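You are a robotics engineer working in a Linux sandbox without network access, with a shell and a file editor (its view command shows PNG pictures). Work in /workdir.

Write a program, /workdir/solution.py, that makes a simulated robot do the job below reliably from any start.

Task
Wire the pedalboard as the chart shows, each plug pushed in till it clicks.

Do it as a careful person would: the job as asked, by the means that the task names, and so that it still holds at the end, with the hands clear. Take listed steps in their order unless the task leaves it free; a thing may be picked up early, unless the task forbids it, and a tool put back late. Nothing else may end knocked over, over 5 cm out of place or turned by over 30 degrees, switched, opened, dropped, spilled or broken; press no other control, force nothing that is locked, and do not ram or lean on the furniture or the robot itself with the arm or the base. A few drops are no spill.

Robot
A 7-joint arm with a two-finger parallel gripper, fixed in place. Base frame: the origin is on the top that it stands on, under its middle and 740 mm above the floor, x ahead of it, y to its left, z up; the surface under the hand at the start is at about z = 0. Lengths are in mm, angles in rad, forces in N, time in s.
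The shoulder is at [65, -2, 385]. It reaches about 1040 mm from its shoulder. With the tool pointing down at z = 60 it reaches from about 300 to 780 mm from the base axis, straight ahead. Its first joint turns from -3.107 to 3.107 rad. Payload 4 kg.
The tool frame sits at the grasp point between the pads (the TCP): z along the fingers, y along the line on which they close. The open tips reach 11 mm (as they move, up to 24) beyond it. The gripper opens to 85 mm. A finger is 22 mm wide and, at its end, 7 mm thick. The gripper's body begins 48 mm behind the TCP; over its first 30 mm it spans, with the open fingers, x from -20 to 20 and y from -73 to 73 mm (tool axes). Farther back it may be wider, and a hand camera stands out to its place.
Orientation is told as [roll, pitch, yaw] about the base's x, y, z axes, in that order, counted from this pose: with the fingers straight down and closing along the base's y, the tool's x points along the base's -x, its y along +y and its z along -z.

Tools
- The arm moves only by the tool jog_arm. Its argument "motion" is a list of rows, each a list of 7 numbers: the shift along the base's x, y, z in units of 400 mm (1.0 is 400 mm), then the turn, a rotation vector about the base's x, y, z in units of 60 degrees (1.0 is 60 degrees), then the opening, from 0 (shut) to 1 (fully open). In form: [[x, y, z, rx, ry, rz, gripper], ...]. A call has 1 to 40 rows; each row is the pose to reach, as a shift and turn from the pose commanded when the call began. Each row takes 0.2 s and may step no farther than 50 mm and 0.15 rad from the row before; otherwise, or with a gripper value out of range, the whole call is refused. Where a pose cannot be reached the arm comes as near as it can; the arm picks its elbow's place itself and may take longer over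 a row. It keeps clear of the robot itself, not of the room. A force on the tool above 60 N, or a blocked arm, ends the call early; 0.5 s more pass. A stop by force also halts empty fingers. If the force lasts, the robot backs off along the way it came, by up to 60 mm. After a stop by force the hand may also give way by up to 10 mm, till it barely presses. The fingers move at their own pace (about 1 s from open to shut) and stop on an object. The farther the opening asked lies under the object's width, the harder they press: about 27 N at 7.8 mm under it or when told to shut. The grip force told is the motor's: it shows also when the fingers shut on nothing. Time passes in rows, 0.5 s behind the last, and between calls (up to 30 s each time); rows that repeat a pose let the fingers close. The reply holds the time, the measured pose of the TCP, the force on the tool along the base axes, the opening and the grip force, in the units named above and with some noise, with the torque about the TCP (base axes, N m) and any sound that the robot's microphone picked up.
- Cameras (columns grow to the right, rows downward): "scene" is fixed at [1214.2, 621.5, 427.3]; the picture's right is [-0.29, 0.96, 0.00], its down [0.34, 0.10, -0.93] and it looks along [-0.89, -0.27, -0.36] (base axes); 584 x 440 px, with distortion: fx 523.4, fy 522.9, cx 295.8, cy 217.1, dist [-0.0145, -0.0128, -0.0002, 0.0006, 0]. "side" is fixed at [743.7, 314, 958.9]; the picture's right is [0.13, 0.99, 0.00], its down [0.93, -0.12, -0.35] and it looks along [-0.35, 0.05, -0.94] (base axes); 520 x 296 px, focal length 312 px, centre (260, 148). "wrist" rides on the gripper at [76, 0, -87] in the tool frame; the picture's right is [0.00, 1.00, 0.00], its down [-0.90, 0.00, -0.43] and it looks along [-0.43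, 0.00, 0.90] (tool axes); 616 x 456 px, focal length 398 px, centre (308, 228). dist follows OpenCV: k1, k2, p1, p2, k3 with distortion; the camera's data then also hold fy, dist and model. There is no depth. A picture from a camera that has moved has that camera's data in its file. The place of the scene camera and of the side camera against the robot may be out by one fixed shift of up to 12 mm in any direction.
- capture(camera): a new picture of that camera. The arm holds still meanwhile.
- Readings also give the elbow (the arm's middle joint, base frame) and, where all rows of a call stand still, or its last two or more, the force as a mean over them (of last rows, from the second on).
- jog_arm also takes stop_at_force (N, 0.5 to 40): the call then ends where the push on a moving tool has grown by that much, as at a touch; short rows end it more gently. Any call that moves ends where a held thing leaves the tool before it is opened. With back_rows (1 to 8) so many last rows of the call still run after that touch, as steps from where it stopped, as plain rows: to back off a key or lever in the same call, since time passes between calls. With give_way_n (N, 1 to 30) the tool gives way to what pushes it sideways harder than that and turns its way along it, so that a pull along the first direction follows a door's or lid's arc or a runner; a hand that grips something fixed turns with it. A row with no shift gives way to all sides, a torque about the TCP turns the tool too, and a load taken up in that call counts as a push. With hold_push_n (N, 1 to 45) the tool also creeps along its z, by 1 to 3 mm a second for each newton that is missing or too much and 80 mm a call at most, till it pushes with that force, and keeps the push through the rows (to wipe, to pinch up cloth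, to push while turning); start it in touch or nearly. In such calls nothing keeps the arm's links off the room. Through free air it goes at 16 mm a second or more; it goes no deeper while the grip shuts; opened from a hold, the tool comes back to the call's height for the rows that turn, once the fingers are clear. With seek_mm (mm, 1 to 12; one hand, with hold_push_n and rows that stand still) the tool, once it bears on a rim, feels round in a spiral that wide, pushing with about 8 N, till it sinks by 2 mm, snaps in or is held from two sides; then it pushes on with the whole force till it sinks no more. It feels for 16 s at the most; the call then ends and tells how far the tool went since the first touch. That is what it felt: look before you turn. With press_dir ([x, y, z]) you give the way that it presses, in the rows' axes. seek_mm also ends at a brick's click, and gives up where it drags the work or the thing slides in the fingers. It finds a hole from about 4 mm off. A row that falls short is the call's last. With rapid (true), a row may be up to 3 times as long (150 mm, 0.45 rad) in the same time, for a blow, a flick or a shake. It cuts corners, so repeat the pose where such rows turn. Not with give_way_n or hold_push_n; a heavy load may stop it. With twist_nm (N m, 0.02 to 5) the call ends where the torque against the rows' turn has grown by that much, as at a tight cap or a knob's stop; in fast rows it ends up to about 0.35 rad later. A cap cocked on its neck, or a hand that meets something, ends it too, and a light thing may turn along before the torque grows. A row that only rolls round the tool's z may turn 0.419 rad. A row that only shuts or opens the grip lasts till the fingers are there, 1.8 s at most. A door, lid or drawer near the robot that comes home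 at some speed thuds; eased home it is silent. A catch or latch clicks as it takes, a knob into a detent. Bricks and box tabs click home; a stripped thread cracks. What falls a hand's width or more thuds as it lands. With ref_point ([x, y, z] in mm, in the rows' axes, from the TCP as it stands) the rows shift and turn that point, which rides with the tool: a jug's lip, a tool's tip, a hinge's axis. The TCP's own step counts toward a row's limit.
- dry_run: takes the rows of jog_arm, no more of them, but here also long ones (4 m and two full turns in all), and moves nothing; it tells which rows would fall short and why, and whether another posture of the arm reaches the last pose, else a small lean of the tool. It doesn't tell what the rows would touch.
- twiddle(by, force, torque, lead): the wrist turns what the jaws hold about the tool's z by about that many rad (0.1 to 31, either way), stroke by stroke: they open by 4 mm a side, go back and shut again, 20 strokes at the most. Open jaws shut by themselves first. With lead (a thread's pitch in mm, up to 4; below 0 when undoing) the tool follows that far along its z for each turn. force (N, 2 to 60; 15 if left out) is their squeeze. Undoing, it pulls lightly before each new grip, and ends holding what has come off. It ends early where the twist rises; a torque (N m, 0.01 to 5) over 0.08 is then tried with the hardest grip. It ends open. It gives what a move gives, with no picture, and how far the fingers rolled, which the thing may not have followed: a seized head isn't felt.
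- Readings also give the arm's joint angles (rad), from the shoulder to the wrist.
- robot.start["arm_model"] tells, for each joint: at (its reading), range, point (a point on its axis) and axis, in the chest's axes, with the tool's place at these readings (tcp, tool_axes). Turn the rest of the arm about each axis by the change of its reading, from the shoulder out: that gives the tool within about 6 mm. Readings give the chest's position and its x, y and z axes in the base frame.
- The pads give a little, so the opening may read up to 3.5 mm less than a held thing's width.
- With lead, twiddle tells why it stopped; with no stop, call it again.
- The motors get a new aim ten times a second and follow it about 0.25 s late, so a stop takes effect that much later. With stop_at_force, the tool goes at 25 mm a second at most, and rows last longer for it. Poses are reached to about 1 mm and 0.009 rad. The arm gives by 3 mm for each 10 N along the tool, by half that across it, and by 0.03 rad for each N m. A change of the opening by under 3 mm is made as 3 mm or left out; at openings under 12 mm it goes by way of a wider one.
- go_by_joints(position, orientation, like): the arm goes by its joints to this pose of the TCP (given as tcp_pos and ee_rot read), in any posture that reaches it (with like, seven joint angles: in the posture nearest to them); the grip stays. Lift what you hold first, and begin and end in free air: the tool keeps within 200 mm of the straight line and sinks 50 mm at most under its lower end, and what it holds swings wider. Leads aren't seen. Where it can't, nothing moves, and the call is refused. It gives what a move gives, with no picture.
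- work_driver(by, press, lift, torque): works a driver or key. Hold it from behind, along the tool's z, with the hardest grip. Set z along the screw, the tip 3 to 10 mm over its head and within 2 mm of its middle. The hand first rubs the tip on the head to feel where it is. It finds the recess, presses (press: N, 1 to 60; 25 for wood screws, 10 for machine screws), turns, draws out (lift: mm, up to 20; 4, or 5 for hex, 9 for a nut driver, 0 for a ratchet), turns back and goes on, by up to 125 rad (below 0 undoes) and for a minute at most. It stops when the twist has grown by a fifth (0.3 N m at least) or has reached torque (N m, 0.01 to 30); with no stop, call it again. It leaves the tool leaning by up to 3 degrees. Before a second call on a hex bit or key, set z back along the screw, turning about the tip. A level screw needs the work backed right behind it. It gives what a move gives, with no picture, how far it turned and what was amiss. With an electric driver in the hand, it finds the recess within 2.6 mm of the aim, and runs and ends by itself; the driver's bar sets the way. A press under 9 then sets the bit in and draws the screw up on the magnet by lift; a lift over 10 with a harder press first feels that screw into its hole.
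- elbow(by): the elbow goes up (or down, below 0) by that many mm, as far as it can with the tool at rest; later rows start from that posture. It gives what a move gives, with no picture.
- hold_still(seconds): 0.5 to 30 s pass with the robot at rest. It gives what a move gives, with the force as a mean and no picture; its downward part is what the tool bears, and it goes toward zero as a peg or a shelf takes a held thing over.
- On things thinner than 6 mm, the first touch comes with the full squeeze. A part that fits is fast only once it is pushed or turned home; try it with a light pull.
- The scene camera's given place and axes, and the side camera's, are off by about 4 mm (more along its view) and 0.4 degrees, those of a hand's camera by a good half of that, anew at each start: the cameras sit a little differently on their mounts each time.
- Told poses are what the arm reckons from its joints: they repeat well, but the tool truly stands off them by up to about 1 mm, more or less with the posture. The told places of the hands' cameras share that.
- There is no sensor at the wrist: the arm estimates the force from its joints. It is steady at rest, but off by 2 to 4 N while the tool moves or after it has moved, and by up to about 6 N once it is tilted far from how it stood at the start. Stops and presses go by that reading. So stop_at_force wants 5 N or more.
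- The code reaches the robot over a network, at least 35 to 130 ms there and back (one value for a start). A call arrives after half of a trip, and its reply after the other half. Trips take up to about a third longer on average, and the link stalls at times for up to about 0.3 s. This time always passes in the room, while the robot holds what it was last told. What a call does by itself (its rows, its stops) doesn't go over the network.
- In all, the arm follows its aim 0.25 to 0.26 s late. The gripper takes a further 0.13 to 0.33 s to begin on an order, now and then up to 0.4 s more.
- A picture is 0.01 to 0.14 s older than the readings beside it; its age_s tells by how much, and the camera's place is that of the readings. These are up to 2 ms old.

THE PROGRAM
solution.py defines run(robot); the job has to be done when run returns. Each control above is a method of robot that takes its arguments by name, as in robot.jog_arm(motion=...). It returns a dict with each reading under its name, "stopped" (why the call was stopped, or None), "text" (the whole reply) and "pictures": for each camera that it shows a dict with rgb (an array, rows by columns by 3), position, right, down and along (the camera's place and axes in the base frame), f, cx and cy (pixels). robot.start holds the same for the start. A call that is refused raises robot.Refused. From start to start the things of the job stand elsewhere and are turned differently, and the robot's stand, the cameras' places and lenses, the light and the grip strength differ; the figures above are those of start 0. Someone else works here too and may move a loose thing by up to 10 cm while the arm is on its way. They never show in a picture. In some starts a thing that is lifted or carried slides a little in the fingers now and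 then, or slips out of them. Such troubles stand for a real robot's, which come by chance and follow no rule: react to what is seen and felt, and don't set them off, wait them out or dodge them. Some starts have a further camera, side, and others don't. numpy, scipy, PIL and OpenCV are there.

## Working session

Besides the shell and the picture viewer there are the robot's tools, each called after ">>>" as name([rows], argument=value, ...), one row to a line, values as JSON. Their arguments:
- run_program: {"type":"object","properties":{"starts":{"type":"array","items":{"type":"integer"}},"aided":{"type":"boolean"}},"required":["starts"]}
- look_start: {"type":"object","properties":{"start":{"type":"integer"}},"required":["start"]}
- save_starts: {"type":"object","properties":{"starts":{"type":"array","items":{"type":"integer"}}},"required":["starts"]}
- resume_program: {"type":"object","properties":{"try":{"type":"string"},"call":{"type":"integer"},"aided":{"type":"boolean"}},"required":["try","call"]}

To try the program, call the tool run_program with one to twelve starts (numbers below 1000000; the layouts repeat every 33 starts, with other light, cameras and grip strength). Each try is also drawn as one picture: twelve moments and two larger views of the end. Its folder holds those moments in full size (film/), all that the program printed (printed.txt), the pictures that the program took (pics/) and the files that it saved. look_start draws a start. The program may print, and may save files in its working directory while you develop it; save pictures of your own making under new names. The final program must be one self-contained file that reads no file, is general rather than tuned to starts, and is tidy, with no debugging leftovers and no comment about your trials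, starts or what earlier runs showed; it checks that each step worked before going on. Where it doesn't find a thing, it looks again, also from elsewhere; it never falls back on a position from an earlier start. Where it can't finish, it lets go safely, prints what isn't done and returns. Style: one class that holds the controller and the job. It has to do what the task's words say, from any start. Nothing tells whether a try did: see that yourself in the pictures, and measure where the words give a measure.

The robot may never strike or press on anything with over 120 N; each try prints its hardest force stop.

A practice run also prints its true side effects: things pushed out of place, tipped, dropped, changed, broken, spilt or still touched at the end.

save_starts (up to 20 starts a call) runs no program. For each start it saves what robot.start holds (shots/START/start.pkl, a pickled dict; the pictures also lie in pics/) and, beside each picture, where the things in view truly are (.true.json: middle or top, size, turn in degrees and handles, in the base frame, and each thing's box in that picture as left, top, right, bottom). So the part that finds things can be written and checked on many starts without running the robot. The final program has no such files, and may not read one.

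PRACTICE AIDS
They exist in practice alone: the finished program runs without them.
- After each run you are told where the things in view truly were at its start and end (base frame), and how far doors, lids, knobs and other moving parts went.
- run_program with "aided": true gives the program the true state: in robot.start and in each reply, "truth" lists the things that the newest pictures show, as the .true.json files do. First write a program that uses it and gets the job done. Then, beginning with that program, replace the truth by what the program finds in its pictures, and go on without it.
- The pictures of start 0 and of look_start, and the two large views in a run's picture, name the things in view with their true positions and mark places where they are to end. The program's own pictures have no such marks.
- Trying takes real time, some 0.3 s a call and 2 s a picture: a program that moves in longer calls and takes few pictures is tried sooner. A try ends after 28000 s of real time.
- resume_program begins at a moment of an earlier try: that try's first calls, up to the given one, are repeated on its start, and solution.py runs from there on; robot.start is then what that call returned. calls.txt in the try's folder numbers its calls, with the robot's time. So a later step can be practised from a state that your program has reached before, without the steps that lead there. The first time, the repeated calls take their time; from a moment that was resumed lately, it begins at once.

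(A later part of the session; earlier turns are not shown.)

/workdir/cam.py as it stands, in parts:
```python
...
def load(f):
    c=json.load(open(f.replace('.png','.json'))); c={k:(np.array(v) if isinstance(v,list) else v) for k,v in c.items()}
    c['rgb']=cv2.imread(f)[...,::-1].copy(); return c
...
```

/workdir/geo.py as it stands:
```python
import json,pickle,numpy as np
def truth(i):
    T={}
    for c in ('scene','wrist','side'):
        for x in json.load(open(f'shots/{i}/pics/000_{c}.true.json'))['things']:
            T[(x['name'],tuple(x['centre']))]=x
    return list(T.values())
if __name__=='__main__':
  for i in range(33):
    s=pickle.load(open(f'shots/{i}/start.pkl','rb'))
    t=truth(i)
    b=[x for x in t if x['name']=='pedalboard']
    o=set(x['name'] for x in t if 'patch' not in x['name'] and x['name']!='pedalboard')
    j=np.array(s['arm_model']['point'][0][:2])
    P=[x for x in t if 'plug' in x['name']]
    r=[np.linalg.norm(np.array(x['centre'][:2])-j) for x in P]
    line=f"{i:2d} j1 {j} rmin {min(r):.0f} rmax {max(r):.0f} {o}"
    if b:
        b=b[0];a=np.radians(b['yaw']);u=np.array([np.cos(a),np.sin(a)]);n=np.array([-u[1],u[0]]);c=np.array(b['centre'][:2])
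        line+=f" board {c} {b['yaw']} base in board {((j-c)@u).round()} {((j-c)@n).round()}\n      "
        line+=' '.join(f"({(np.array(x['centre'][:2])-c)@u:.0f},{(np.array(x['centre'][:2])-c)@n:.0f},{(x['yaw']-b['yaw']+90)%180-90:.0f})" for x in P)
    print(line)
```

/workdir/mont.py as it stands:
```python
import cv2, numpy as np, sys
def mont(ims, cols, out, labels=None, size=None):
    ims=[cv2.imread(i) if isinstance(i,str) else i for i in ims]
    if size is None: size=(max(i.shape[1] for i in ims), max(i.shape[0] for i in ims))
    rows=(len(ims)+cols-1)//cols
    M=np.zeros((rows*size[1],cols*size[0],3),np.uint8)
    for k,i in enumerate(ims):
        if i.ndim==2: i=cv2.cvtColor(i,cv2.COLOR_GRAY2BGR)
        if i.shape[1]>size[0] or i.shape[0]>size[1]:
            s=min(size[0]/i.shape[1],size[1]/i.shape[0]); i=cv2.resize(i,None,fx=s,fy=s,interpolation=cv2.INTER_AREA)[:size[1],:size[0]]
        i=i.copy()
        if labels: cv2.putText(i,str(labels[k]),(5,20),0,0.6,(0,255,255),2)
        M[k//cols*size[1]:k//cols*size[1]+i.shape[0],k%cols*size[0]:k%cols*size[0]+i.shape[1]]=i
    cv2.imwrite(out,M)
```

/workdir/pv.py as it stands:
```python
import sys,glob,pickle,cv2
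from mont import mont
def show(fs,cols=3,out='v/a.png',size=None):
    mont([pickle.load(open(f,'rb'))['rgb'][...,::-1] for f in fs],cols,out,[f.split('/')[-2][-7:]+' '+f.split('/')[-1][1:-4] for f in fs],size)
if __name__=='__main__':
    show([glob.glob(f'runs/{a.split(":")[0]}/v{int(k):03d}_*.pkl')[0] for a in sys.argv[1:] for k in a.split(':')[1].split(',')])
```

View /workdir/v/a.png

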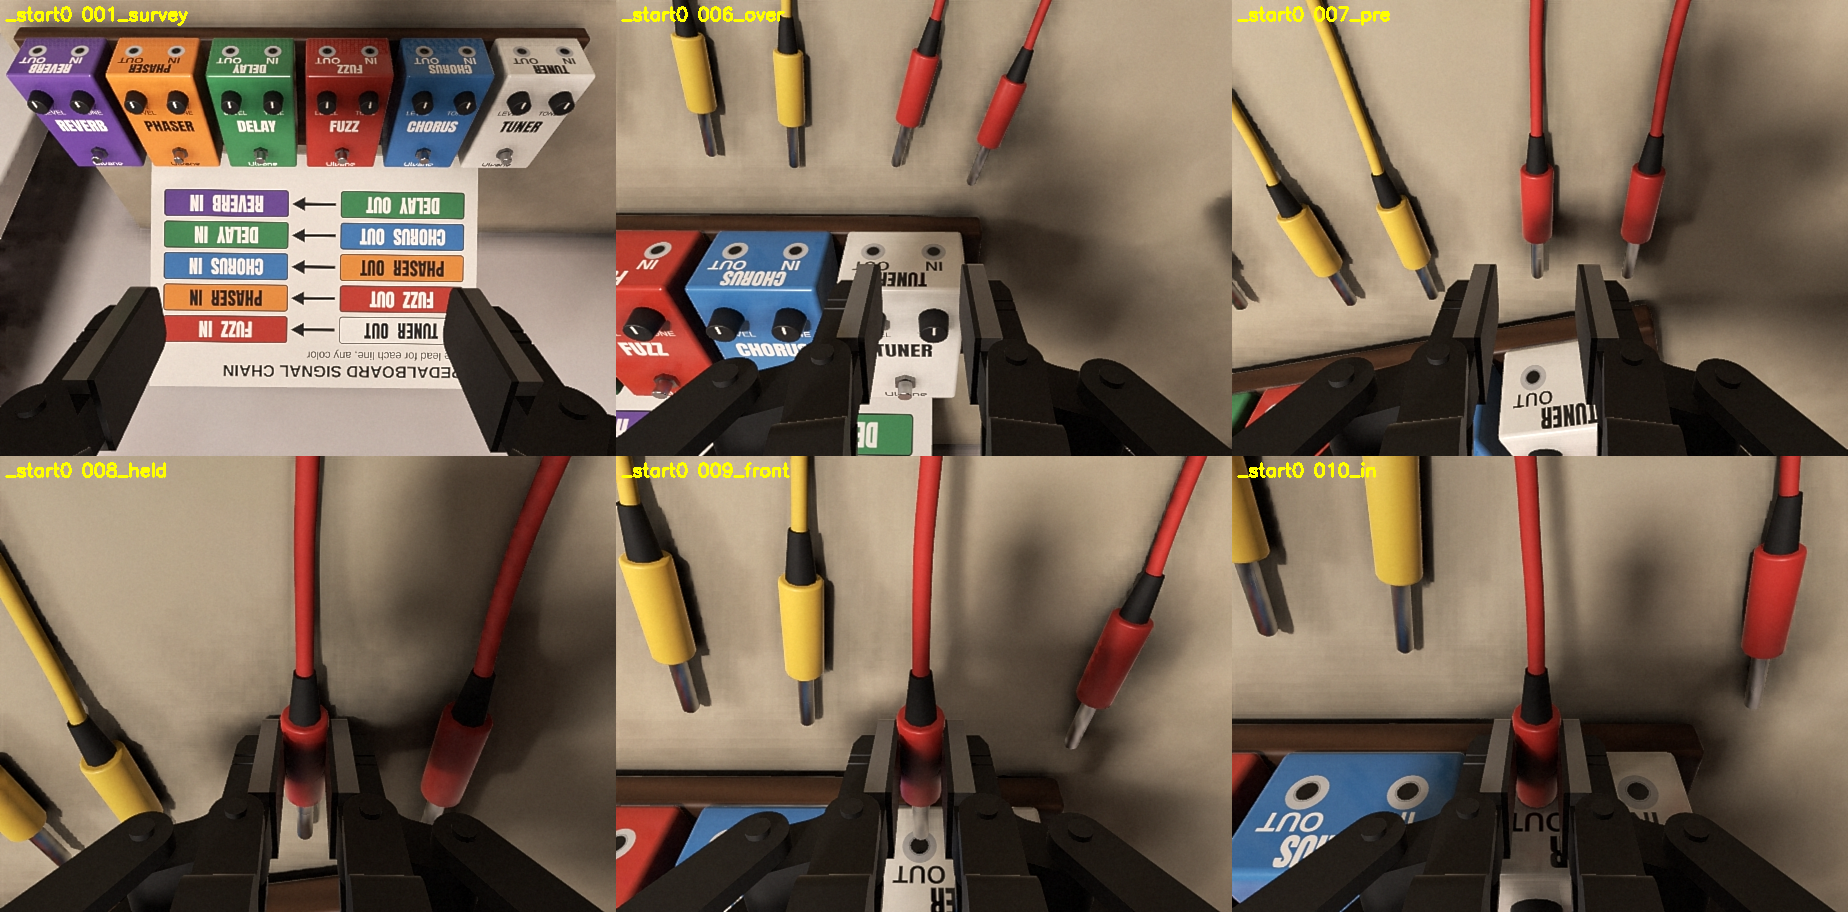

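View /workdir/runs/008_start27/film.png

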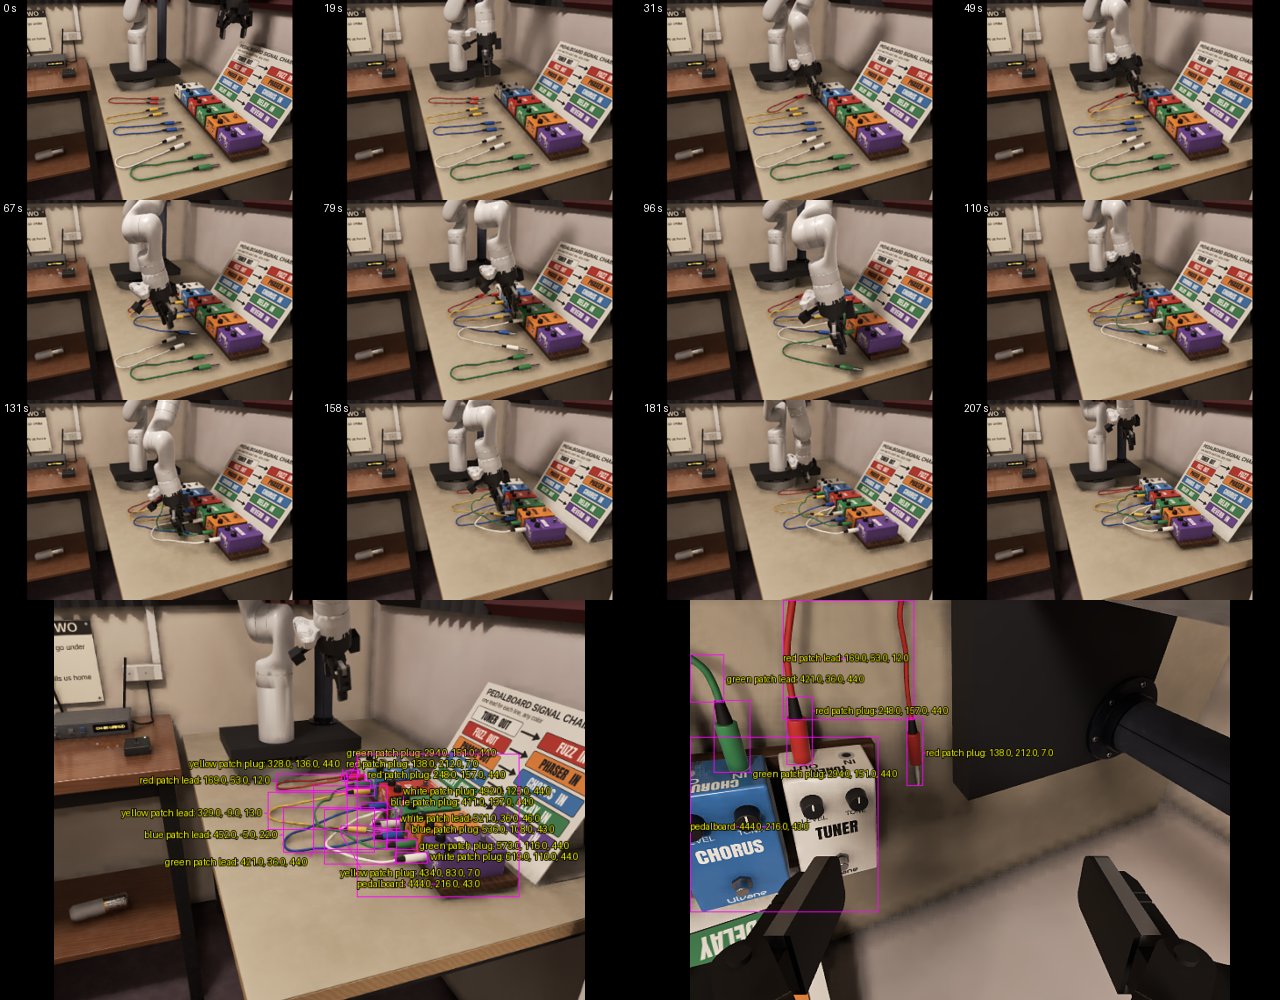

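```bash
cd /workdir && python pv.py 008_start20:26,31,36,37,41,42; ls runs/008_start20/film; cat runs/008_start20/printed.txt | head
```

```text
00_0s.png
01_20s.png
02_31s.png
03_51s.png
04_63s.png
05_80s.png
06_93s.png
07_113s.png
08_126s.png
09_151s.png
10_173s.png
11_200s.png
```

View /workdir/v/a.png

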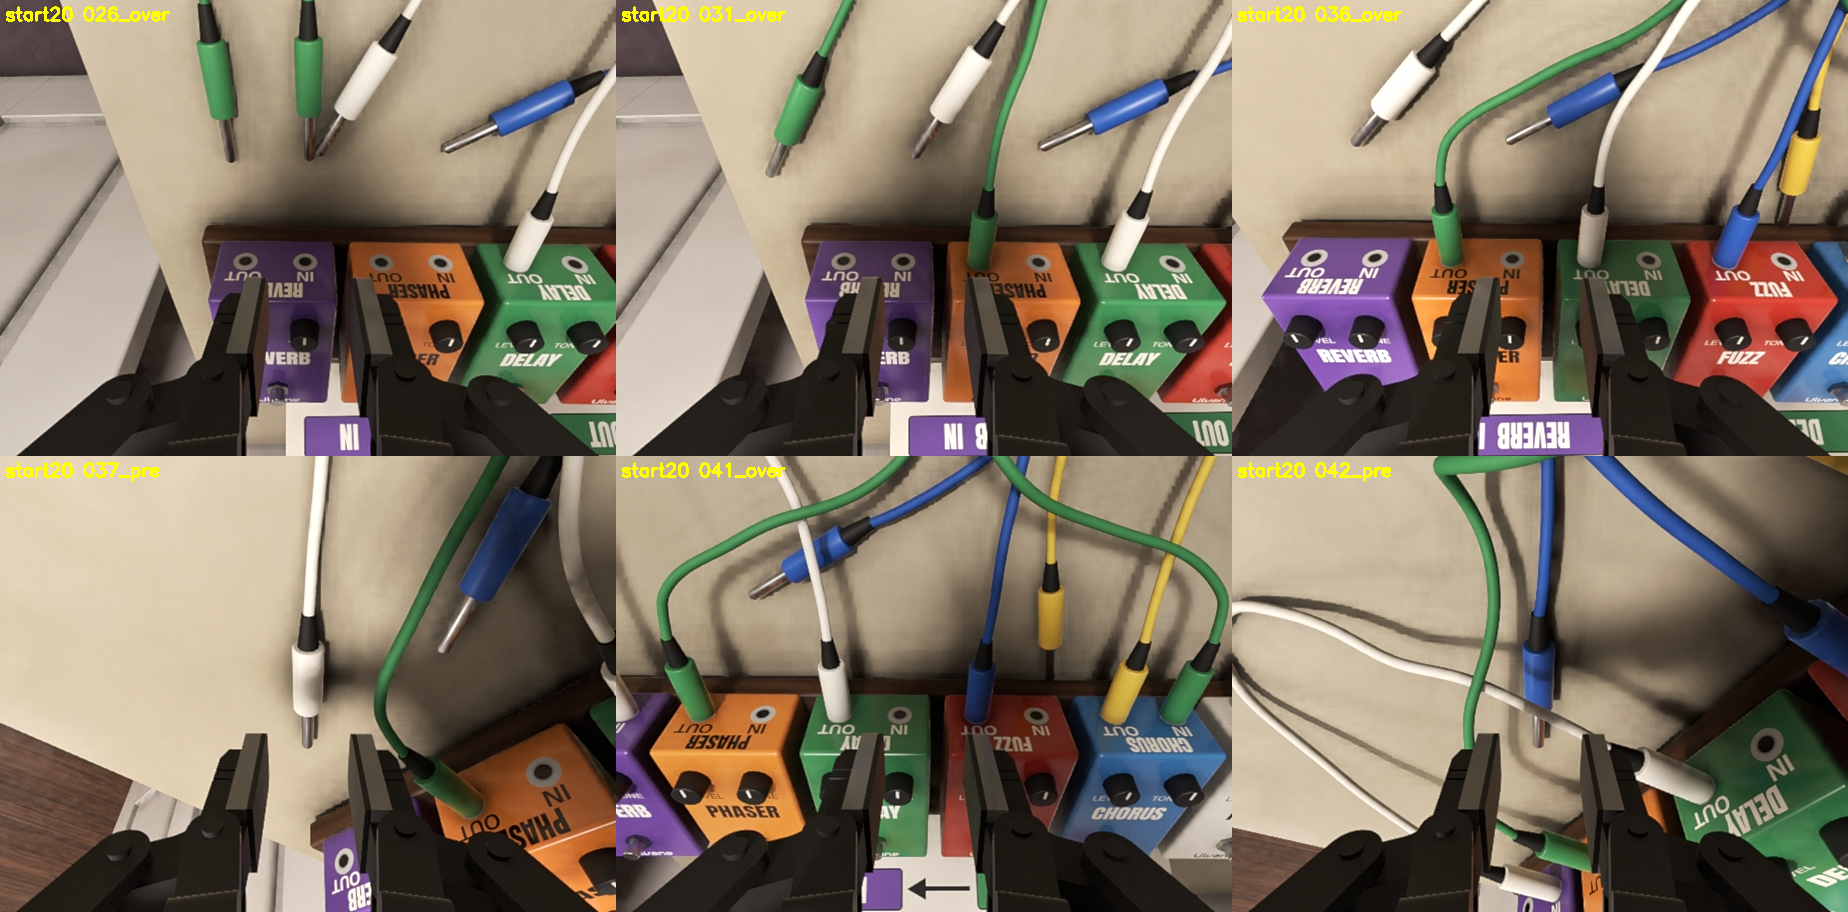

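```bash
cd /workdir && cat > tab.py <<'E'
import numpy as np,pickle
from geo import truth
for i in range(33):
    t=truth(i); b=[x for x in t if x['name']=='pedalboard'][0]
    a=np.radians(b['yaw']);u=np.array([np.cos(a),np.sin(a)]);n=np.array([-u[1],u[0]]);c=np.array(b['centre'][:2])
    if i==0: print(b); off=None
    s=pickle.load(open(f'shots/{i}/start.pkl','rb'))
    j=np.array(s['arm_model']['point'][0][:2])
    o=c-n*70
    L=lambda p:np.array([(np.array(p[:2])-o)@u,(np.array(p[:2])-o)@n])
    P=[x for x in t if 'plug' in x['name']]
    print(f"{i:2d} base {L(j)[0]:.0f},{L(j)[1]:.0f} |",' | '.join(' '.join(f"{L(x['centre'])[0]:.0f},{L(x['centre'])[1]:.0f},{(x['yaw']-b['yaw']+90)%180-90:.0f}" for x in sorted([x for x in P if x['name'].startswith(k)],key=lambda x:L(x['centre'])[0])) for k in('red','yellow','blue','white','green')))
E
python tab.py
```

```text
{'name': 'pedalboard', 'centre': [308.0, 565.0, 43.0], 'size': [510.0, 142.0, 86.0], 'yaw': 46.0, 'tilt': 0, 'foot_top_z': [0.0, 86.0], 'box': [243, 62, 395, 178]}
 0 base -579,-144 | -257,-64,-16 -211,-77,-16 | -145,-77,-9 -97,-85,-9 | -38,-98,-16 7,-110,-16 | 52,-84,-2 100,-85,-2 | 169,-122,29 210,-98,29Traceback (most recent call last):
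  File "/workdir/tab.py", line 4, in <module>
    t=truth(i); b=[x for x in t if x['name']=='pedalboard'][0]
                  ~~~~~~~~~~~~~~~~~~~~~~~~~~~~~~~~~~~~~~~~~^^^
IndexError: list index out of range
```

```bash
cd /workdir && python -c "
from mont import mont
import cv2
ims=[cv2.imread(f'shots/{i}/pics/000_scene.png') for i in range(0,33,2)][:16]
mont(ims,4,'v/a.png',list(range(0,33,2)),(480,360))"
```

```text
(no output)
```

View /workdir/v/a.png

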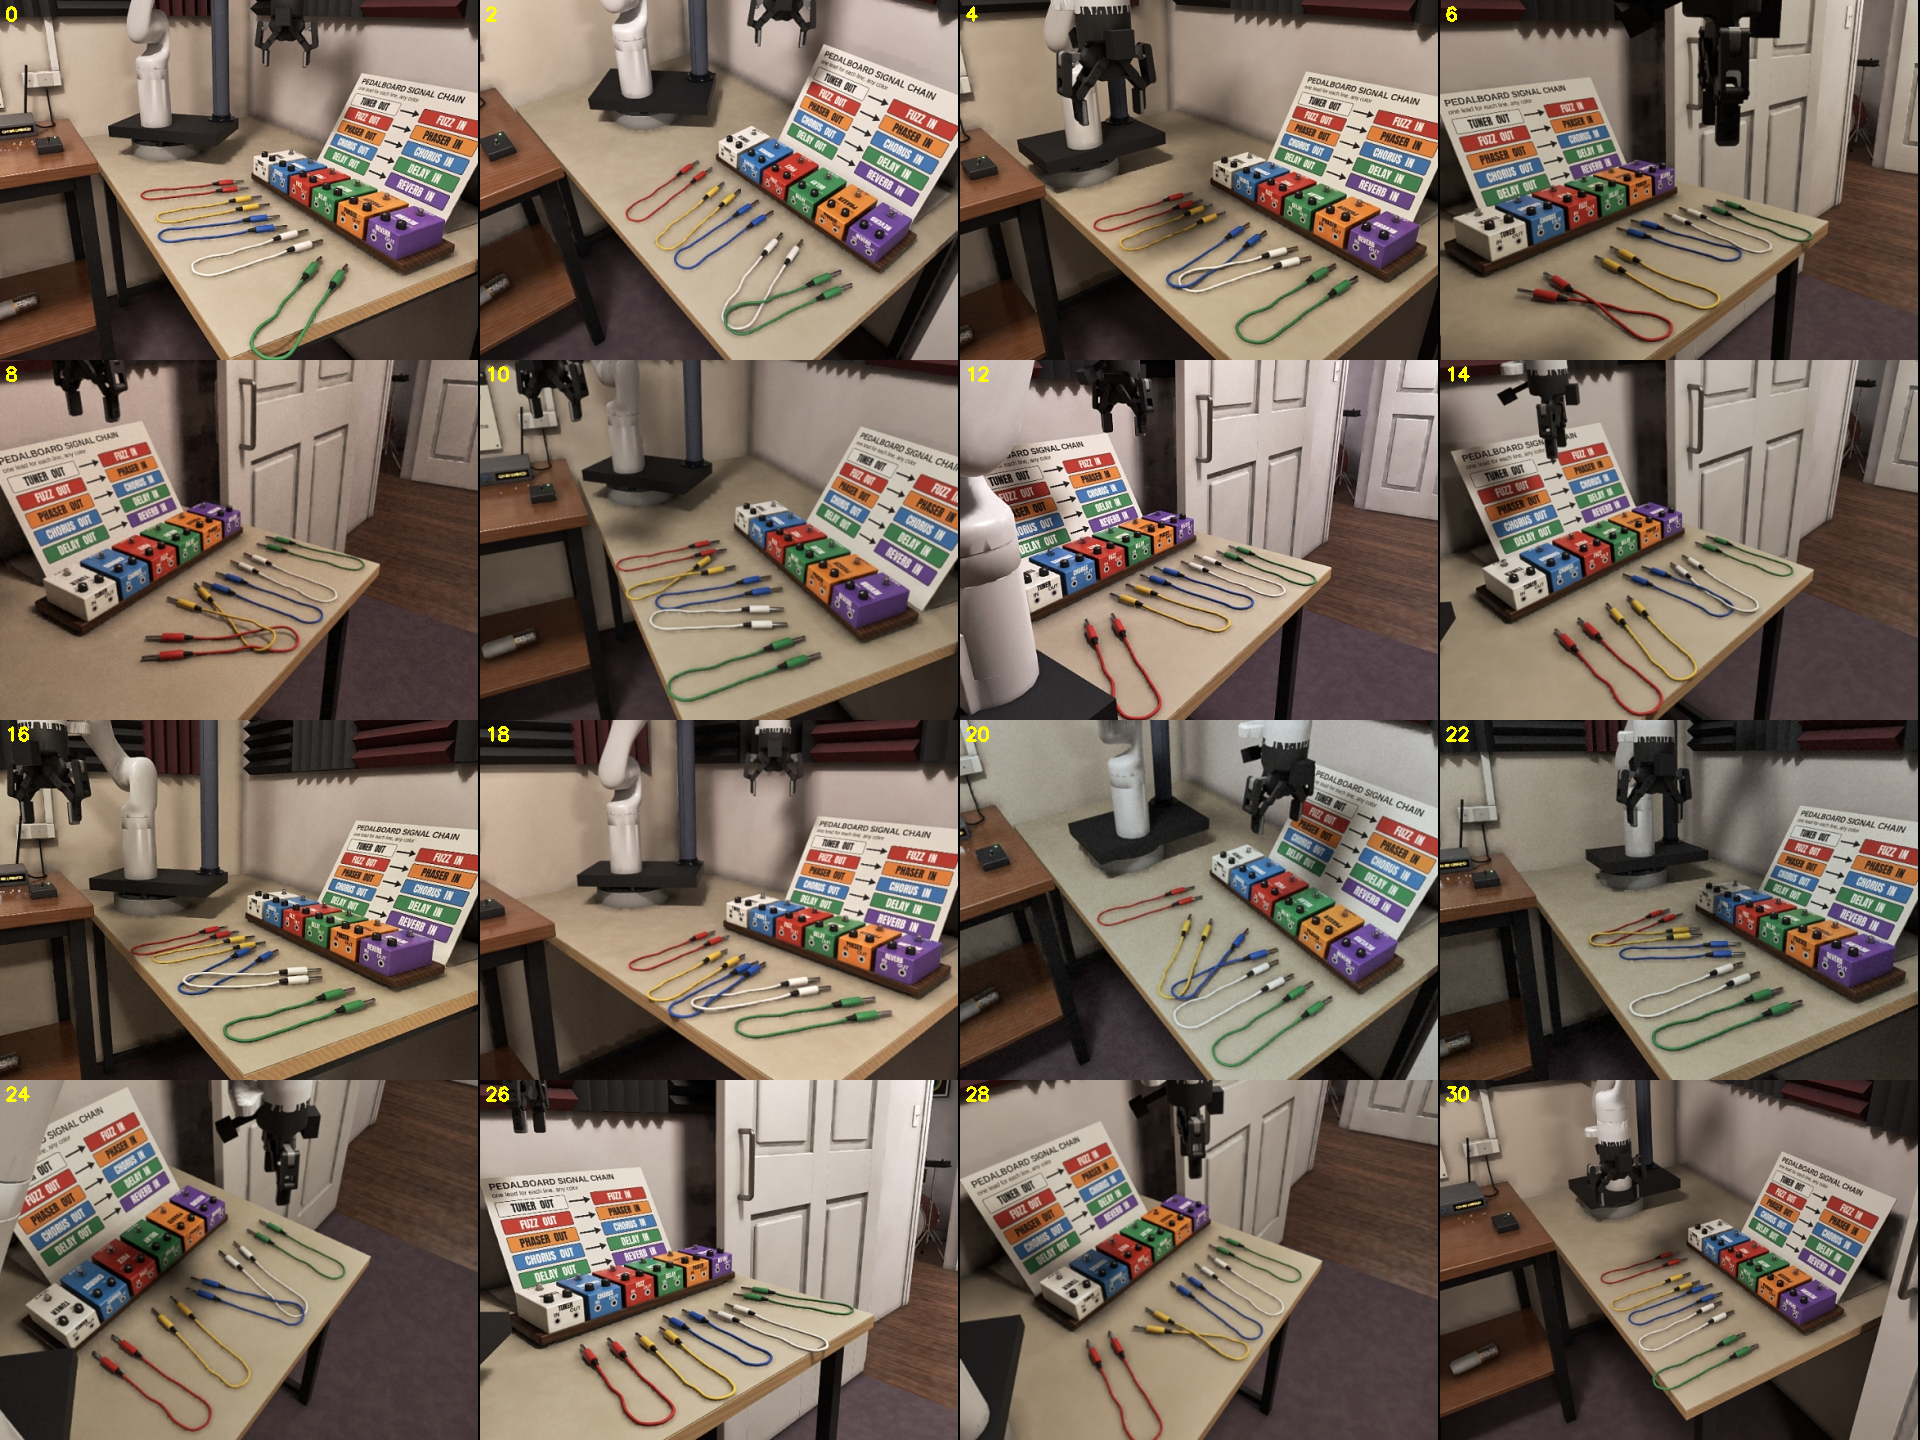

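```bash
cd /workdir && cat > tab.py <<'E'
import numpy as np,pickle
from geo import truth
for i in range(33):
    t=truth(i); b=[x for x in t if x['name']=='pedalboard']
    if not b: print(i,'-'); continue
    b=b[0]
    a=np.radians(b['yaw']);u=np.array([np.cos(a),np.sin(a)]);n=np.array([-u[1],u[0]]);c=np.array(b['centre'][:2])
    s=pickle.load(open(f'shots/{i}/start.pkl','rb'))
    j=np.array(s['arm_model']['point'][0][:2])
    o=c-n*71
    L=lambda p:np.array([(np.array(p[:2])-o)@u,(np.array(p[:2])-o)@n])
    P=[x for x in t if 'plug' in x['name']]
    print(f"{i:2d} {L(j)[0]:.0f},{L(j)[1]:.0f} |",'|'.join(' '.join(f"{L(x['centre'])[0]:.0f},{L(x['centre'])[1]:.0f},{(x['yaw']-b['yaw']+90)%180-90:.0f}" for x in sorted([x for x in P if x['name'].startswith(k)],key=lambda x:L(x['centre'])[0])) for k in('red','yellow','blue','white','green')))
E
python tab.py
```

```text
 0 -579,-143 | -257,-63,-16 -211,-76,-16|-145,-76,-9 -97,-84,-9|-38,-97,-16 7,-109,-16|52,-83,-2 100,-84,-2|169,-121,29 210,-97,29
1 -
2 -
 3 -503,-204 | -212,-85,-11 -165,-94,-11|-107,-73,12 -61,-66,10|-8,-77,-4 41,-77,-8|100,-80,-5 148,-84,-5|218,-87,-1 267,-88,-1
4 -
5 -
6 -
7 -
 8 -582,-143 | -212,-161,42 -175,-131,34|-81,-84,5 -30,-91,-25|1,-105,1 49,-104,1|105,-100,-6 153,-105,-6|222,-103,5 270,-99,5
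 9 -578,-47 | -202,-111,23 -158,-92,17|-93,-85,1 -46,-77,6|-8,-101,-1 39,-102,-1|93,-124,-12 140,-134,-12|181,-138,0 229,-139,0
10 -
11 -457,-69 | -187,-61,-21 -142,-78,-21|-60,-125,-1 -12,-126,-1|41,-69,3 89,-66,3|132,-98,9 180,-90,9|266,-70,10 313,-62,10
12 -411,-218 | -195,-109,-28 -152,-132,-28|-79,-75,5 -31,-71,5|20,-64,4 67,-60,4|124,-90,-3 172,-92,-3|226,-120,-7 273,-126,-7
13 -
14 -541,-111 | -217,-121,-7 -170,-127,-7|-107,-128,-15 -61,-141,-15|7,-69,8 59,-77,9|100,-114,-15 148,-111,-12|233,-92,2 281,-90,2
15 -505,-83 | -206,-96,-3 -159,-98,-3|-108,-86,16 -61,-73,16|-3,-100,1 45,-99,1|85,-80,-1 133,-81,-1|211,-81,14 257,-69,14
16 -
17 -
18 -
19 -
20 -436,-130 | -236,-104,-8 -188,-111,-8|-108,-164,45 -67,-134,41|-0,-91,25 63,-84,-13|97,-106,-2 145,-107,-2|185,-89,2 233,-87,2
21 -
22 -559,-12 | -284,-92,15 -239,-79,13|-155,-92,-19 -121,-108,-19|-43,-59,-27 -1,-81,-27|52,-117,4 100,-113,4|161,-116,-2 209,-117,-2
23 -
24 -452,-164 | -214,-65,-1 -166,-65,-1|-76,-82,-11 -30,-90,-11|24,-102,13 57,-89,16|142,-88,-12 186,-97,-17|250,-99,-4 298,-102,-4
25 -
26 -
27 -
28 -526,-78 | -274,-77,-24 -230,-96,-24|-156,-131,29 -115,-117,1|-19,-105,-8 20,-108,-10|71,-110,-10 118,-119,-10|165,-94,0 214,-94,0
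29 -520,-191 | -231,-105,-18 -186,-120,-18|-136,-84,3 -87,-81,3|-39,-79,10 8,-71,10|54,-103,2 102,-103,2|201,-68,-25 245,-87,-25
30 -591,-63 | -235,-78,-3 -187,-80,-3|-113,-117,-1 -65,-117,-1|-34,-97,-1 14,-98,-1|48,-123,3 96,-120,3|177,-150,1 225,-150,1
31 -
32 -581,15 | -234,-115,20 -189,-99,20|-132,-88,6 -89,-86,4|-38,-81,2 9,-76,-5|57,-131,3 105,-129,3|146,-76,1 194,-76,1
```

```bash
cd /workdir && awk '/TRANSFER yellow 3/,/TRANSFER blue 5/' runs/008_start27/log.txt | cut -c1-230; grep -n "" runs/008_start27/calls.txt | sed -n 18,44p | cut -c1-100; awk '/TRANSFER red 1/,/TRANSFER yellow 3/' runs/008_start27/log.txt | cut -c1-230 | tail -7
```

```text
TRANSFER yellow 3
  jog 2 {} t 34.6 real 68 at [-105.1  -70.7  151.4] err [-0.1 -0.7  1.4] 1.0 F [1.7, -0.1, 0.1] w 27.2 0.1 J [0.4, 0.6, 0.7, 2.2, -1.1, 0.8, -0.5]  
   TRUTH r(-271,-61,7;19,90) r(-186,-11,44;0,90) y(-140,-126,7;2,90) y(-92,-124,7;2,90) b(-9,-97,7;-8,90) b(38,-104,7;-8,90) w(93,-127,7;14,90) w(139,-115,7;14,90) g(210,-76,7;-4,90) g(258,-78,7;-4,90)
   grasp depth 3.8 roll 0.0
  jog 3 {} t 36.0 real 70 at [-140.2 -149.8   88.9] err [-0.7 -0.9  0.1] 1.4 F [1.9, -0.9, 1.1] w 27.2 0.0 J [0.0, 0.8, 0.6, 2.3, -1.3, 0.7, 0.1]  
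  jog 5 {} t 37.6 real 75 at [-139.6 -141.4   27. ] err [ 0.2 -0.6  0.2] 1.3 F [1.6, -1.5, 0.3] w 27.2 0.1 J [0.0, 1.0, 0.5, 2.3, -1.6, 0.6, 0.3]  
  jog 1 {} t 39.1 real 80 at [-139.8 -141.5   27. ] err [ 0.  -0.6  0.2] 1.3 F [1.5, -1.4, 0.3] w 14.4 36.8 J [0.0, 1.0, 0.5, 2.3, -1.6, 0.6, 0.3]  
   TRUTH r(-271,-61,7;19,90) r(-186,-11,44;-1,90) y(-140,-126,7;2,90) y(-92,-124,7;2,90) b(-9,-97,7;-8,90) b(38,-104,7;-8,90) w(93,-127,7;14,90) w(139,-115,7;14,90) g(210,-76,7;-4,90) g(258,-78,7;-4,90)
  jog 7 {} t 41.2 real 87 at [-104.4  -66.2   64.7] err [ 0.6 -0.6  0.5] 1.1 F [1.1, -1.6, 0.0] w 14.4 36.6 J [0.2, 0.8, 0.4, 2.3, -1.4, 0.6, -0.1]  
   TRUTH r(-276,-55,7;24,90) r(-186,-11,44;-1,90) y(-104,-50,43;0,91) y(-53,-63,7;-7,90) b(-9,-97,7;-8,90) b(38,-104,7;-8,90) w(93,-127,7;14,90) w(139,-115,7;14,90) g(210,-76,7;-4,90) g(258,-78,7;-4,90)
  jog 1 {} t 42.0 real 91 at [-105.7  -66.1   64.6] err [-0.2 -1.2  1. ] 1.1 F [1.1, -1.6, -0.1] w 14.4 36.9 J [0.2, 0.8, 0.4, 2.3, -1.4, 0.6, -0.1]  
  jog 4 {'stop_at_force': 8} t 43.3 real 97 at [-104.7  -48.6   64.5] err [ 0.9 -1.8  0.9] 0.9 F [4.8, -3.0, -0.3] w 14.4 36.9 J [0.3, 0.8, 0.4, 2.3, -1.5, 0.6, -0.2]  
  jog 7 {'stop_at_force': 19} t 45.1 real 107 at [-104.3  -37.5   66.7] err [  1.3 -21.6   3.1] 0.3 F [3.6, -1.4, 3.6] w 14.4 35.9 J [0.3, 0.8, 0.4, 2.3, -1.5, 0.6, -0.2] stopped in row 6: the force on the tool changed by as much 
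  jog 7 {'stop_at_force': 14} t 46.8 real 112 at [-104.5  -37.5   66.8] err [ -0.2 -14.    0.1] 0.2 F [2.6, -2.6, 3.5] w 14.4 36.8 J [0.3, 0.8, 0.4, 2.3, -1.5, 0.6, -0.2] stopped in row 6: the force on the tool changed by as much 
   TRUTH r(-276,-55,7;24,90) r(-186,-11,44;-1,90) y(-105,-22,43;-1,91) y(-45,-47,7;-7,90) b(-9,-97,7;-8,90) b(38,-104,7;-8,90) w(93,-127,7;14,90) w(139,-115,7;14,90) g(210,-76,7;-4,90) g(258,-78,7;-4,90)
  jog 8 {} t 49.4 real 117 at [-106.4  -53.   114.7] err [-1.9 -0.5 -2.1] 0.6 F [1.9, -0.2, 0.6] w 24.0 0.0 J [0.3, 0.7, 0.5, 2.3, -1.2, 0.6, -0.4]  
TRANSFER blue 5
18:18 25.2 s capture
19:19 27.3 s jog_arm
20:20 27.4 s capture
21:21 28.7 s jog_arm
22:22 31.1 s jog_arm
23:23 31.1 s capture
24:24 33.7 s jog_arm
25:25 34.6 s jog_arm
26:26 34.7 s capture
27:27 36.0 s jog_arm
28:28 36.0 s capture
29:29 37.6 s jog_arm
30:30 39.1 s jog_arm
31:31 39.2 s capture
32:32 41.2 s jog_arm
33:33 41.2 s capture
34:34 42.0 s jog_arm
35:35 43.3 s jog_arm
36:36 45.1 s jog_arm
37:37 46.8 s jog_arm
38:38 46.9 s capture
39:39 49.4 s jog_arm
40:40 51.1 s jog_arm
41:41 51.1 s capture
42:42 52.1 s jog_arm
43:43 52.1 s capture
44:44 53.7 s jog_arm
   TRUTH r(-251,-86,7;-5,90) r(-187,-50,44;-1,90) y(-140,-126,7;2,90) y(-92,-124,7;2,90) b(-9,-97,7;-8,90) b(38,-104,7;-8,90) w(93,-127,7;14,90) w(139,-115,7;14,90) g(210,-76,7;-4,90) g(258,-78,7;-4,90)
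  jog 4 {'stop_at_force': 8} t 28.7 real 50 at [-185.7  -48.8   66. ] err [ 0.1 -0.6 -0.2] 0.2 F [0.0, -2.4, -2.4] w 14.0 36.5 J [0.3, 0.9, 0.5, 2.5, -1.7, 0.6, 0.1]  
   HEARD snap
  jog 7 {'stop_at_force': 19} t 31.1 real 60 at [-185.8  -26.6   65.6] err [ 0.  -9.4 -0.6] 1.0 F [1.2, 0.2, -0.6] w 14.4 36.5 J [0.4, 0.8, 0.5, 2.5, -1.7, 0.6, 0.1] stopped in row 7: the force on the tool changed by as much as wa
   TRUTH r(-271,-61,7;19,90) r(-187,-11,44;-1,90) y(-140,-126,7;2,90) y(-92,-124,7;2,90) b(-9,-97,7;-8,90) b(38,-104,7;-8,90) w(93,-127,7;14,90) w(139,-115,7;14,90) g(210,-76,7;-4,90) g(258,-78,7;-4,90)
  jog 8 {} t 33.7 real 67 at [-185.9  -43.2  116.3] err [-0.1 -1.5  0.7] 0.9 F [0.0, -2.9, 1.2] w 24.0 0.1 J [0.4, 0.7, 0.5, 2.5, -1.4, 0.6, -0.2]  
TRANSFER yellow 3
```

```bash
cd /workdir && cat > solution.py <<'E'
import numpy as np
def run(robot):
    r=robot.start
    c=robot.capture(camera='scene'); T=c['truth']
    b=[x for x in T if x['name']=='pedalboard'][0]; a=np.radians(b['yaw']); n=np.array([-np.sin(a),np.cos(a),0]); u=np.array([np.cos(a),np.sin(a),0])
    r=robot.hold_still(seconds=.5); p0=np.array(r['tcp_pos']); cmd=0
    print(b['centre'],b['yaw'])
    for i in range(17):
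        d=6 if i==0 else 2
        r=robot.jog_arm(motion=[[*map(float,n*d/400),0,0,0,0]]*2); cmd+=d
        p=np.array(r['tcp_pos'])-p0; F=np.array(r['contact_force'])
        print(cmd,'n %.1f u %.1f z %.1f'%(p@n,p@u,p[2]),'Fn %.1f u %.1f z %.1f'%(F@n,F@u,F[2]),np.degrees(r['ee_rot']).round(1),r.get('heard'),r['stopped'])
    T=robot.capture(camera='scene')['truth']; print([(x['centre'],x['yaw']) for x in T if x['name']=='pedalboard'])
E
```

```text
(no output)
```

>>> resume_program(try="008_start27", call=35, aided=true)

```text
start 27: the program ran to its end; ended at 61 s after 20 calls; force stops 0; side effects: pb yellow lead a is still touched; picture: runs/009_start27/film.png
truly, at the start (base frame, mm): red patch lead middle [217.0, -98.0, 3.0]; red patch plug middle [246.0, 39.0, 7.0], turned -22.0 degrees; red patch plug middle [291.0, 21.0, 7.0], turned -22.0 degrees; yellow patch lead middle [375.0, -134.0, 3.0]; yellow patch plug middle [352.0, -1.0, 7.0], turned 0.0 degrees; yellow patch plug middle [400.0, -1.0, 7.0], turned 0.0 degrees; blue patch lead middle [483.0, -114.0, 3.0]; blue patch plug middle [484.0, 22.0, 7.0], turned -10.0 degrees; blue patch plug middle [531.0, 13.0, 7.0], turned -10.0 degrees; white patch lead middle [637.0, -139.0, 3.0]; white patch plug middle [585.0, -12.0, 7.0], turned 12.0 degrees; white patch plug middle [632.0, -2.0, 7.0], turned 12.0 degrees; green patch lead middle [714.0, -103.0, 3.0]; green patch plug middle [704.0, 34.0, 7.0], turned -6.0 degrees; green patch plug middle [752.0, 30.0, 7.0], turned -6.0 degrees; wiring chart middle [500.0, 387.0, 133.0], turned 0.0 degrees
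truly, at the end (base frame, mm): red patch lead middle [304.0, -34.0, 13.0]; red patch plug middle [219.0, 75.0, 7.0], turned 22.0 degrees; red patch plug middle [311.0, 115.0, 44.0], turned -3.0 degrees; yellow patch lead middle [394.0, -32.0, 15.0]; yellow patch plug middle [392.0, 111.0, 44.0], turned -2.0 degrees; yellow patch plug middle [455.0, 81.0, 7.0], turned -12.0 degrees; blue patch lead middle [483.0, -114.0, 3.0]; blue patch plug middle [484.0, 22.0, 7.0], turned -10.0 degrees; blue patch plug middle [531.0, 13.0, 7.0], turned -10.0 degrees; white patch lead middle [637.0, -139.0, 3.0]; white patch plug middle [585.0, -12.0, 7.0], turned 12.0 degrees; white patch plug middle [632.0, -2.0, 7.0], turned 12.0 degrees; green patch lead middle [714.0, -103.0, 3.0]; green patch plug middle [704.0, 34.0, 7.0], turned -6.0 degrees; green patch plug middle [752.0, 30.0, 7.0], turned -6.0 degrees; pedalboard middle [501.0, 189.0, 43.0], turned -3.0 degrees
[501.0, 189.0, 43.0] -3.0
6 n 3.2 u 0.0 z 0.1 Fn -9.8 u 3.9 z 3.3 [  0.3 -15.6  87.7] None None
8 n 5.3 u 0.0 z 0.2 Fn -8.9 u 3.7 z 3.1 [  0.3 -15.6  87.8] None None
10 n 6.4 u -0.2 z 0.5 Fn -11.0 u 2.9 z 4.2 [  0.3 -15.3  87.6] None None
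12 n 7.8 u -0.3 z 0.8 Fn -11.8 u 4.2 z 4.1 [  0.3 -15.3  87.6] None None
14 n 9.0 u -0.4 z 1.1 Fn -12.8 u 3.7 z 4.5 [  0.3 -15.1  87.5] None None
16 n 9.1 u -0.4 z 1.1 Fn -16.7 u 2.7 z 6.9 [  0.3 -15.   87.5] None None
18 n 9.2 u -0.3 z 1.1 Fn -18.1 u 2.1 z 7.3 [  0.4 -14.9  87.5] None None
20 n 9.5 u -0.2 z 1.1 Fn -20.8 u 2.2 z 7.8 [  0.3 -14.6  87.5] None None
22 n 11.5 u -0.2 z 1.3 Fn -21.7 u 2.0 z 8.3 [  0.3 -14.3  87.4] None None
24 n 11.5 u -0.1 z 1.3 Fn -24.9 u 0.9 z 9.0 [  0.4 -14.3  87.3] None None
26 n 11.8 u -0.1 z 1.3 Fn -28.0 u 1.3 z 9.3 [  0.4 -14.   87.2] None None
28 n 14.0 u -0.5 z 1.5 Fn -28.9 u 1.9 z 9.8 [  0.3 -13.9  87.2] None None
30 n 19.6 u -0.4 z 1.9 Fn -22.4 u 2.6 z 10.0 [  0.2 -14.3  87.4] None None
32 n 22.7 u -0.2 z 2.4 Fn -20.6 u 3.3 z 11.2 [  0.3 -14.6  87.5] None None
34 n 22.8 u -0.1 z 2.3 Fn -23.9 u 2.3 z 11.9 [  0.3 -14.4  87.3] None None
36 n 25.5 u -0.3 z 2.5 Fn -22.1 u 2.6 z 12.8 [  0.3 -14.3  87.4] snap None
38 n 26.3 u -0.2 z 2.6 Fn -24.0 u 2.6 z 12.7 [  0.3 -14.3  87.3] None None
[([501.0, 189.0, 43.0], -3.0)]
```

```bash
cd /workdir && cat > solution.py <<'E'
import numpy as np
def run(robot):
    r=robot.start
    c=robot.capture(camera='scene'); T=c['truth']
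    b=[x for x in T if x['name']=='pedalboard'][0]; a=np.radians(b['yaw']); n=np.array([-np.sin(a),np.cos(a),0]); u=np.array([np.cos(a),np.sin(a),0])
    r=robot.hold_still(seconds=.5); p0=np.array(r['tcp_pos']); cmd=0
    def show(r):
        p=np.array(r['tcp_pos'])-p0; F=np.array(r['contact_force'])
        print(cmd,'n %.1f u %.1f z %.1f'%(p@n,p@u,p[2]),'Fn %.1f u %.1f z %.1f'%(F@n,F@u,F[2]),np.degrees(r['ee_rot']).round(1),r['ft_torque'],r.get('heard'),r['stopped'])
    show(r)
    show(robot.jog_arm(motion=[[0,0,1.7/400,*map(float,u*1/60),0]]*2))
    for i in range(12):
        d=6 if i==0 else 3
        r=robot.jog_arm(motion=[[*map(float,n*d/400),*map(float,u*.1/60),0]]*2); cmd+=d; show(r)
        if r.get('heard'): break
    T=robot.capture(camera='scene')['truth']; print([(x['centre'],x['yaw']) for x in T if x['name']=='pedalboard'])
E
```

```text
(no output)
```

>>> resume_program(try="008_start27", call=35, aided=true)

```text
start 27: the program ran to its end; ended at 53 s after 12 calls; force stops 0; side effects: pb yellow lead a is still touched; picture: runs/010_start27/film.png
truly, at the start (base frame, mm): red patch lead middle [217.0, -98.0, 3.0]; red patch plug middle [246.0, 39.0, 7.0], turned -22.0 degrees; red patch plug middle [291.0, 21.0, 7.0], turned -22.0 degrees; yellow patch lead middle [375.0, -134.0, 3.0]; yellow patch plug middle [352.0, -1.0, 7.0], turned 0.0 degrees; yellow patch plug middle [400.0, -1.0, 7.0], turned 0.0 degrees; blue patch lead middle [483.0, -114.0, 3.0]; blue patch plug middle [484.0, 22.0, 7.0], turned -10.0 degrees; blue patch plug middle [531.0, 13.0, 7.0], turned -10.0 degrees; white patch lead middle [637.0, -139.0, 3.0]; white patch plug middle [585.0, -12.0, 7.0], turned 12.0 degrees; white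 patch plug middle [632.0, -2.0, 7.0], turned 12.0 degrees; green patch lead middle [714.0, -103.0, 3.0]; green patch plug middle [704.0, 34.0, 7.0], turned -6.0 degrees; green patch plug middle [752.0, 30.0, 7.0], turned -6.0 degrees; wiring chart middle [500.0, 387.0, 133.0], turned 0.0 degrees
truly, at the end (base frame, mm): red patch lead middle [304.0, -34.0, 13.0]; red patch plug middle [219.0, 75.0, 7.0], turned 22.0 degrees; red patch plug middle [311.0, 115.0, 44.0], turned -3.0 degrees; yellow patch lead middle [394.0, -33.0, 15.0]; yellow patch plug middle [392.0, 110.0, 44.0], turned -2.0 degrees; yellow patch plug middle [454.0, 80.0, 7.0], turned -12.0 degrees; blue patch lead middle [483.0, -114.0, 3.0]; blue patch plug middle [484.0, 22.0, 7.0], turned -10.0 degrees; blue patch plug middle [531.0, 13.0, 7.0], turned -10.0 degrees; white patch lead middle [637.0, -139.0, 3.0]; white patch plug middle [585.0, -12.0, 7.0], turned 12.0 degrees; white patch plug middle [632.0, -2.0, 7.0], turned 12.0 degrees; green patch lead middle [714.0, -103.0, 3.0]; green patch plug middle [704.0, 34.0, 7.0], turned -6.0 degrees; green patch plug middle [752.0, 30.0, 7.0], turned -6.0 degrees; pedalboard middle [501.0, 189.0, 43.0], turned -3.0 degrees
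0 n 0.0 u 0.0 z 0.0 Fn -2.7 u 5.0 z -0.2 [  0.3 -15.9  87.8] [0.3, 0.43, 0.06] None None
0 n 0.9 u 0.2 z 0.9 Fn -2.4 u 5.1 z -1.6 [  0.3 -16.8  88. ] [0.23, 0.41, 0.1] None None
6 n 5.0 u 0.0 z 1.1 Fn -5.4 u 3.4 z 0.3 [  0.4 -16.7  87.9] [0.19, 0.25, 0.08] None None
9 n 7.8 u -0.0 z 1.0 Fn -5.2 u 3.3 z 0.5 [  0.3 -16.7  87.9] [0.12, 0.22, 0.01] None None
12 n 8.9 u -0.4 z 1.0 Fn -9.4 u 3.0 z 1.8 [  0.2 -16.6  87.6] [0.11, 0.38, 0.13] None None
15 n 9.8 u -0.2 z 0.9 Fn -12.3 u 2.5 z 2.4 [  0.2 -16.4  87.6] [-0.02, 0.35, 0.19] None None
18 n 10.8 u -0.3 z 1.1 Fn -16.2 u 2.4 z 2.7 [  0.2 -16.1  87.5] [-0.07, 0.31, 0.17] None None
21 n 14.1 u -0.5 z 1.0 Fn -15.2 u 2.2 z 3.0 [  0.2 -16.4  87.5] [-0.15, 0.22, 0.16] None None
24 n 17.7 u -0.3 z 1.3 Fn -14.3 u 1.5 z 3.1 [  0.2 -16.6  87.5] [-0.02, 0.23, 0.13] None None
27 n 20.0 u -0.1 z 1.3 Fn -15.3 u 0.8 z 3.1 [  0.3 -16.6  87.5] [0.12, 0.2, 0.14] snap None
[([501.0, 189.0, 43.0], -3.0)]
```

```bash
cd /workdir && cat > solution.py <<'E'
import numpy as np
def run(robot):
    r=robot.start
    c=robot.capture(camera='scene'); T=c['truth']
    b=[x for x in T if x['name']=='pedalboard'][0]; a=np.radians(b['yaw']); n=np.array([-np.sin(a),np.cos(a),0]); u=np.array([np.cos(a),np.sin(a),0])
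    r=robot.hold_still(seconds=.5); p0=np.array(r['tcp_pos']); cmd=0
    def show(r):
        p=np.array(r['tcp_pos'])-p0; F=np.array(r['contact_force'])
        print(cmd,r['time_s'],'n %.1f u %.1f z %.1f'%(p@n,p@u,p[2]),'Fn %.1f u %.1f z %.1f'%(F@n,F@u,F[2]),np.degrees(r['ee_rot']).round(1),r['ft_torque'],r.get('heard'),r['stopped'],r['text'].split(']]')[-1][:200])
    show(r)
    for i in range(7):
        d=15 if i==0 else 3
        r=robot.jog_arm(motion=[[*map(float,n*d*k/4/400),0,0,0,0] for k in (1,2,3,4,4)],give_way_n=3); cmd+=d; show(r)
        if r.get('heard'): break
    T=robot.capture(camera='scene')['truth']; print([(x['centre'],x['yaw']) for x in T if x['name']=='pedalboard'])
E
```

```text
(no output)
```

>>> resume_program(try="008_start27", call=35, aided=true)

```text
start 27: the program ran to its end; ended at 55 s after 10 calls; force stops 0; side effects: pb yellow lead a is still touched; picture: runs/011_start27/film.png
truly, at the start (base frame, mm): red patch lead middle [217.0, -98.0, 3.0]; red patch plug middle [246.0, 39.0, 7.0], turned -22.0 degrees; red patch plug middle [291.0, 21.0, 7.0], turned -22.0 degrees; yellow patch lead middle [375.0, -134.0, 3.0]; yellow patch plug middle [352.0, -1.0, 7.0], turned 0.0 degrees; yellow patch plug middle [400.0, -1.0, 7.0], turned 0.0 degrees; blue patch lead middle [483.0, -114.0, 3.0]; blue patch plug middle [484.0, 22.0, 7.0], turned -10.0 degrees; blue patch plug middle [531.0, 13.0, 7.0], turned -10.0 degrees; white patch lead middle [637.0, -139.0, 3.0]; white patch plug middle [585.0, -12.0, 7.0], turned 12.0 degrees; white patch plug middle [632.0, -2.0, 7.0], turned 12.0 degrees; green patch lead middle [714.0, -103.0, 3.0]; green patch plug middle [704.0, 34.0, 7.0], turned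 -6.0 degrees; green patch plug middle [752.0, 30.0, 7.0], turned -6.0 degrees; wiring chart middle [500.0, 387.0, 133.0], turned 0.0 degrees
truly, at the end (base frame, mm): red patch lead middle [304.0, -34.0, 13.0]; red patch plug middle [219.0, 75.0, 7.0], turned 22.0 degrees; red patch plug middle [311.0, 115.0, 44.0], turned -3.0 degrees; yellow patch lead middle [394.0, -32.0, 15.0]; yellow patch plug middle [392.0, 111.0, 44.0], turned -3.0 degrees; yellow patch plug middle [455.0, 81.0, 7.0], turned -12.0 degrees; blue patch lead middle [483.0, -114.0, 3.0]; blue patch plug middle [484.0, 22.0, 7.0], turned -10.0 degrees; blue patch plug middle [531.0, 13.0, 7.0], turned -10.0 degrees; white patch lead middle [637.0, -139.0, 3.0]; white patch plug middle [585.0, -12.0, 7.0], turned 12.0 degrees; white patch plug middle [632.0, -2.0, 7.0], turned 12.0 degrees; green patch lead middle [714.0, -103.0, 3.0]; green patch plug middle [704.0, 34.0, 7.0], turned -6.0 degrees; green patch plug middle [752.0, 30.0, 7.0], turned -6.0 degrees; pedalboard middle [501.0, 189.0, 43.0], turned -3.0 degrees
0 44.4 n 0.0 u 0.0 z 0.0 Fn -2.7 u 5.0 z -0.2 [  0.3 -15.9  87.8] [0.28, 0.43, 0.08] None None 
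15 46.0 n 8.8 u -0.3 z 1.1 Fn -7.7 u 4.2 z 0.3 [ -0.1 -15.1  87.7] [0.04, 0.24, 0.12] None None 
18 47.5 n 10.0 u -0.4 z 1.6 Fn -10.2 u 3.3 z 0.7 [  0.  -14.9  87.6] [0.02, 0.21, 0.1] None None 
21 49.1 n 10.9 u -0.6 z 1.6 Fn -13.5 u 4.0 z 0.8 [  0.  -14.8  87.5] [0.04, 0.27, 0.11] None None 
24 50.6 n 13.6 u -0.6 z 1.6 Fn -14.3 u 3.3 z 0.6 [  0.  -14.7  87.5] [0.1, 0.27, 0.13] None None 
27 52.2 n 16.5 u -0.9 z 1.5 Fn -14.6 u 3.2 z 1.1 [  0.  -14.7  87.5] [0.09, 0.25, 0.09] None None 
30 53.7 n 19.2 u -0.7 z 1.7 Fn -14.5 u 3.3 z 0.9 [  0.  -14.7  87.5] [0.09, 0.3, 0.06] None None 
33 55.2 n 21.9 u -0.9 z 1.7 Fn -15.4 u 3.1 z 1.1 [  0.  -14.6  87.5] [0.09, 0.29, 0.09] snap None 
heard: snap
[([501.0, 189.0, 43.0], -3.0)]
```

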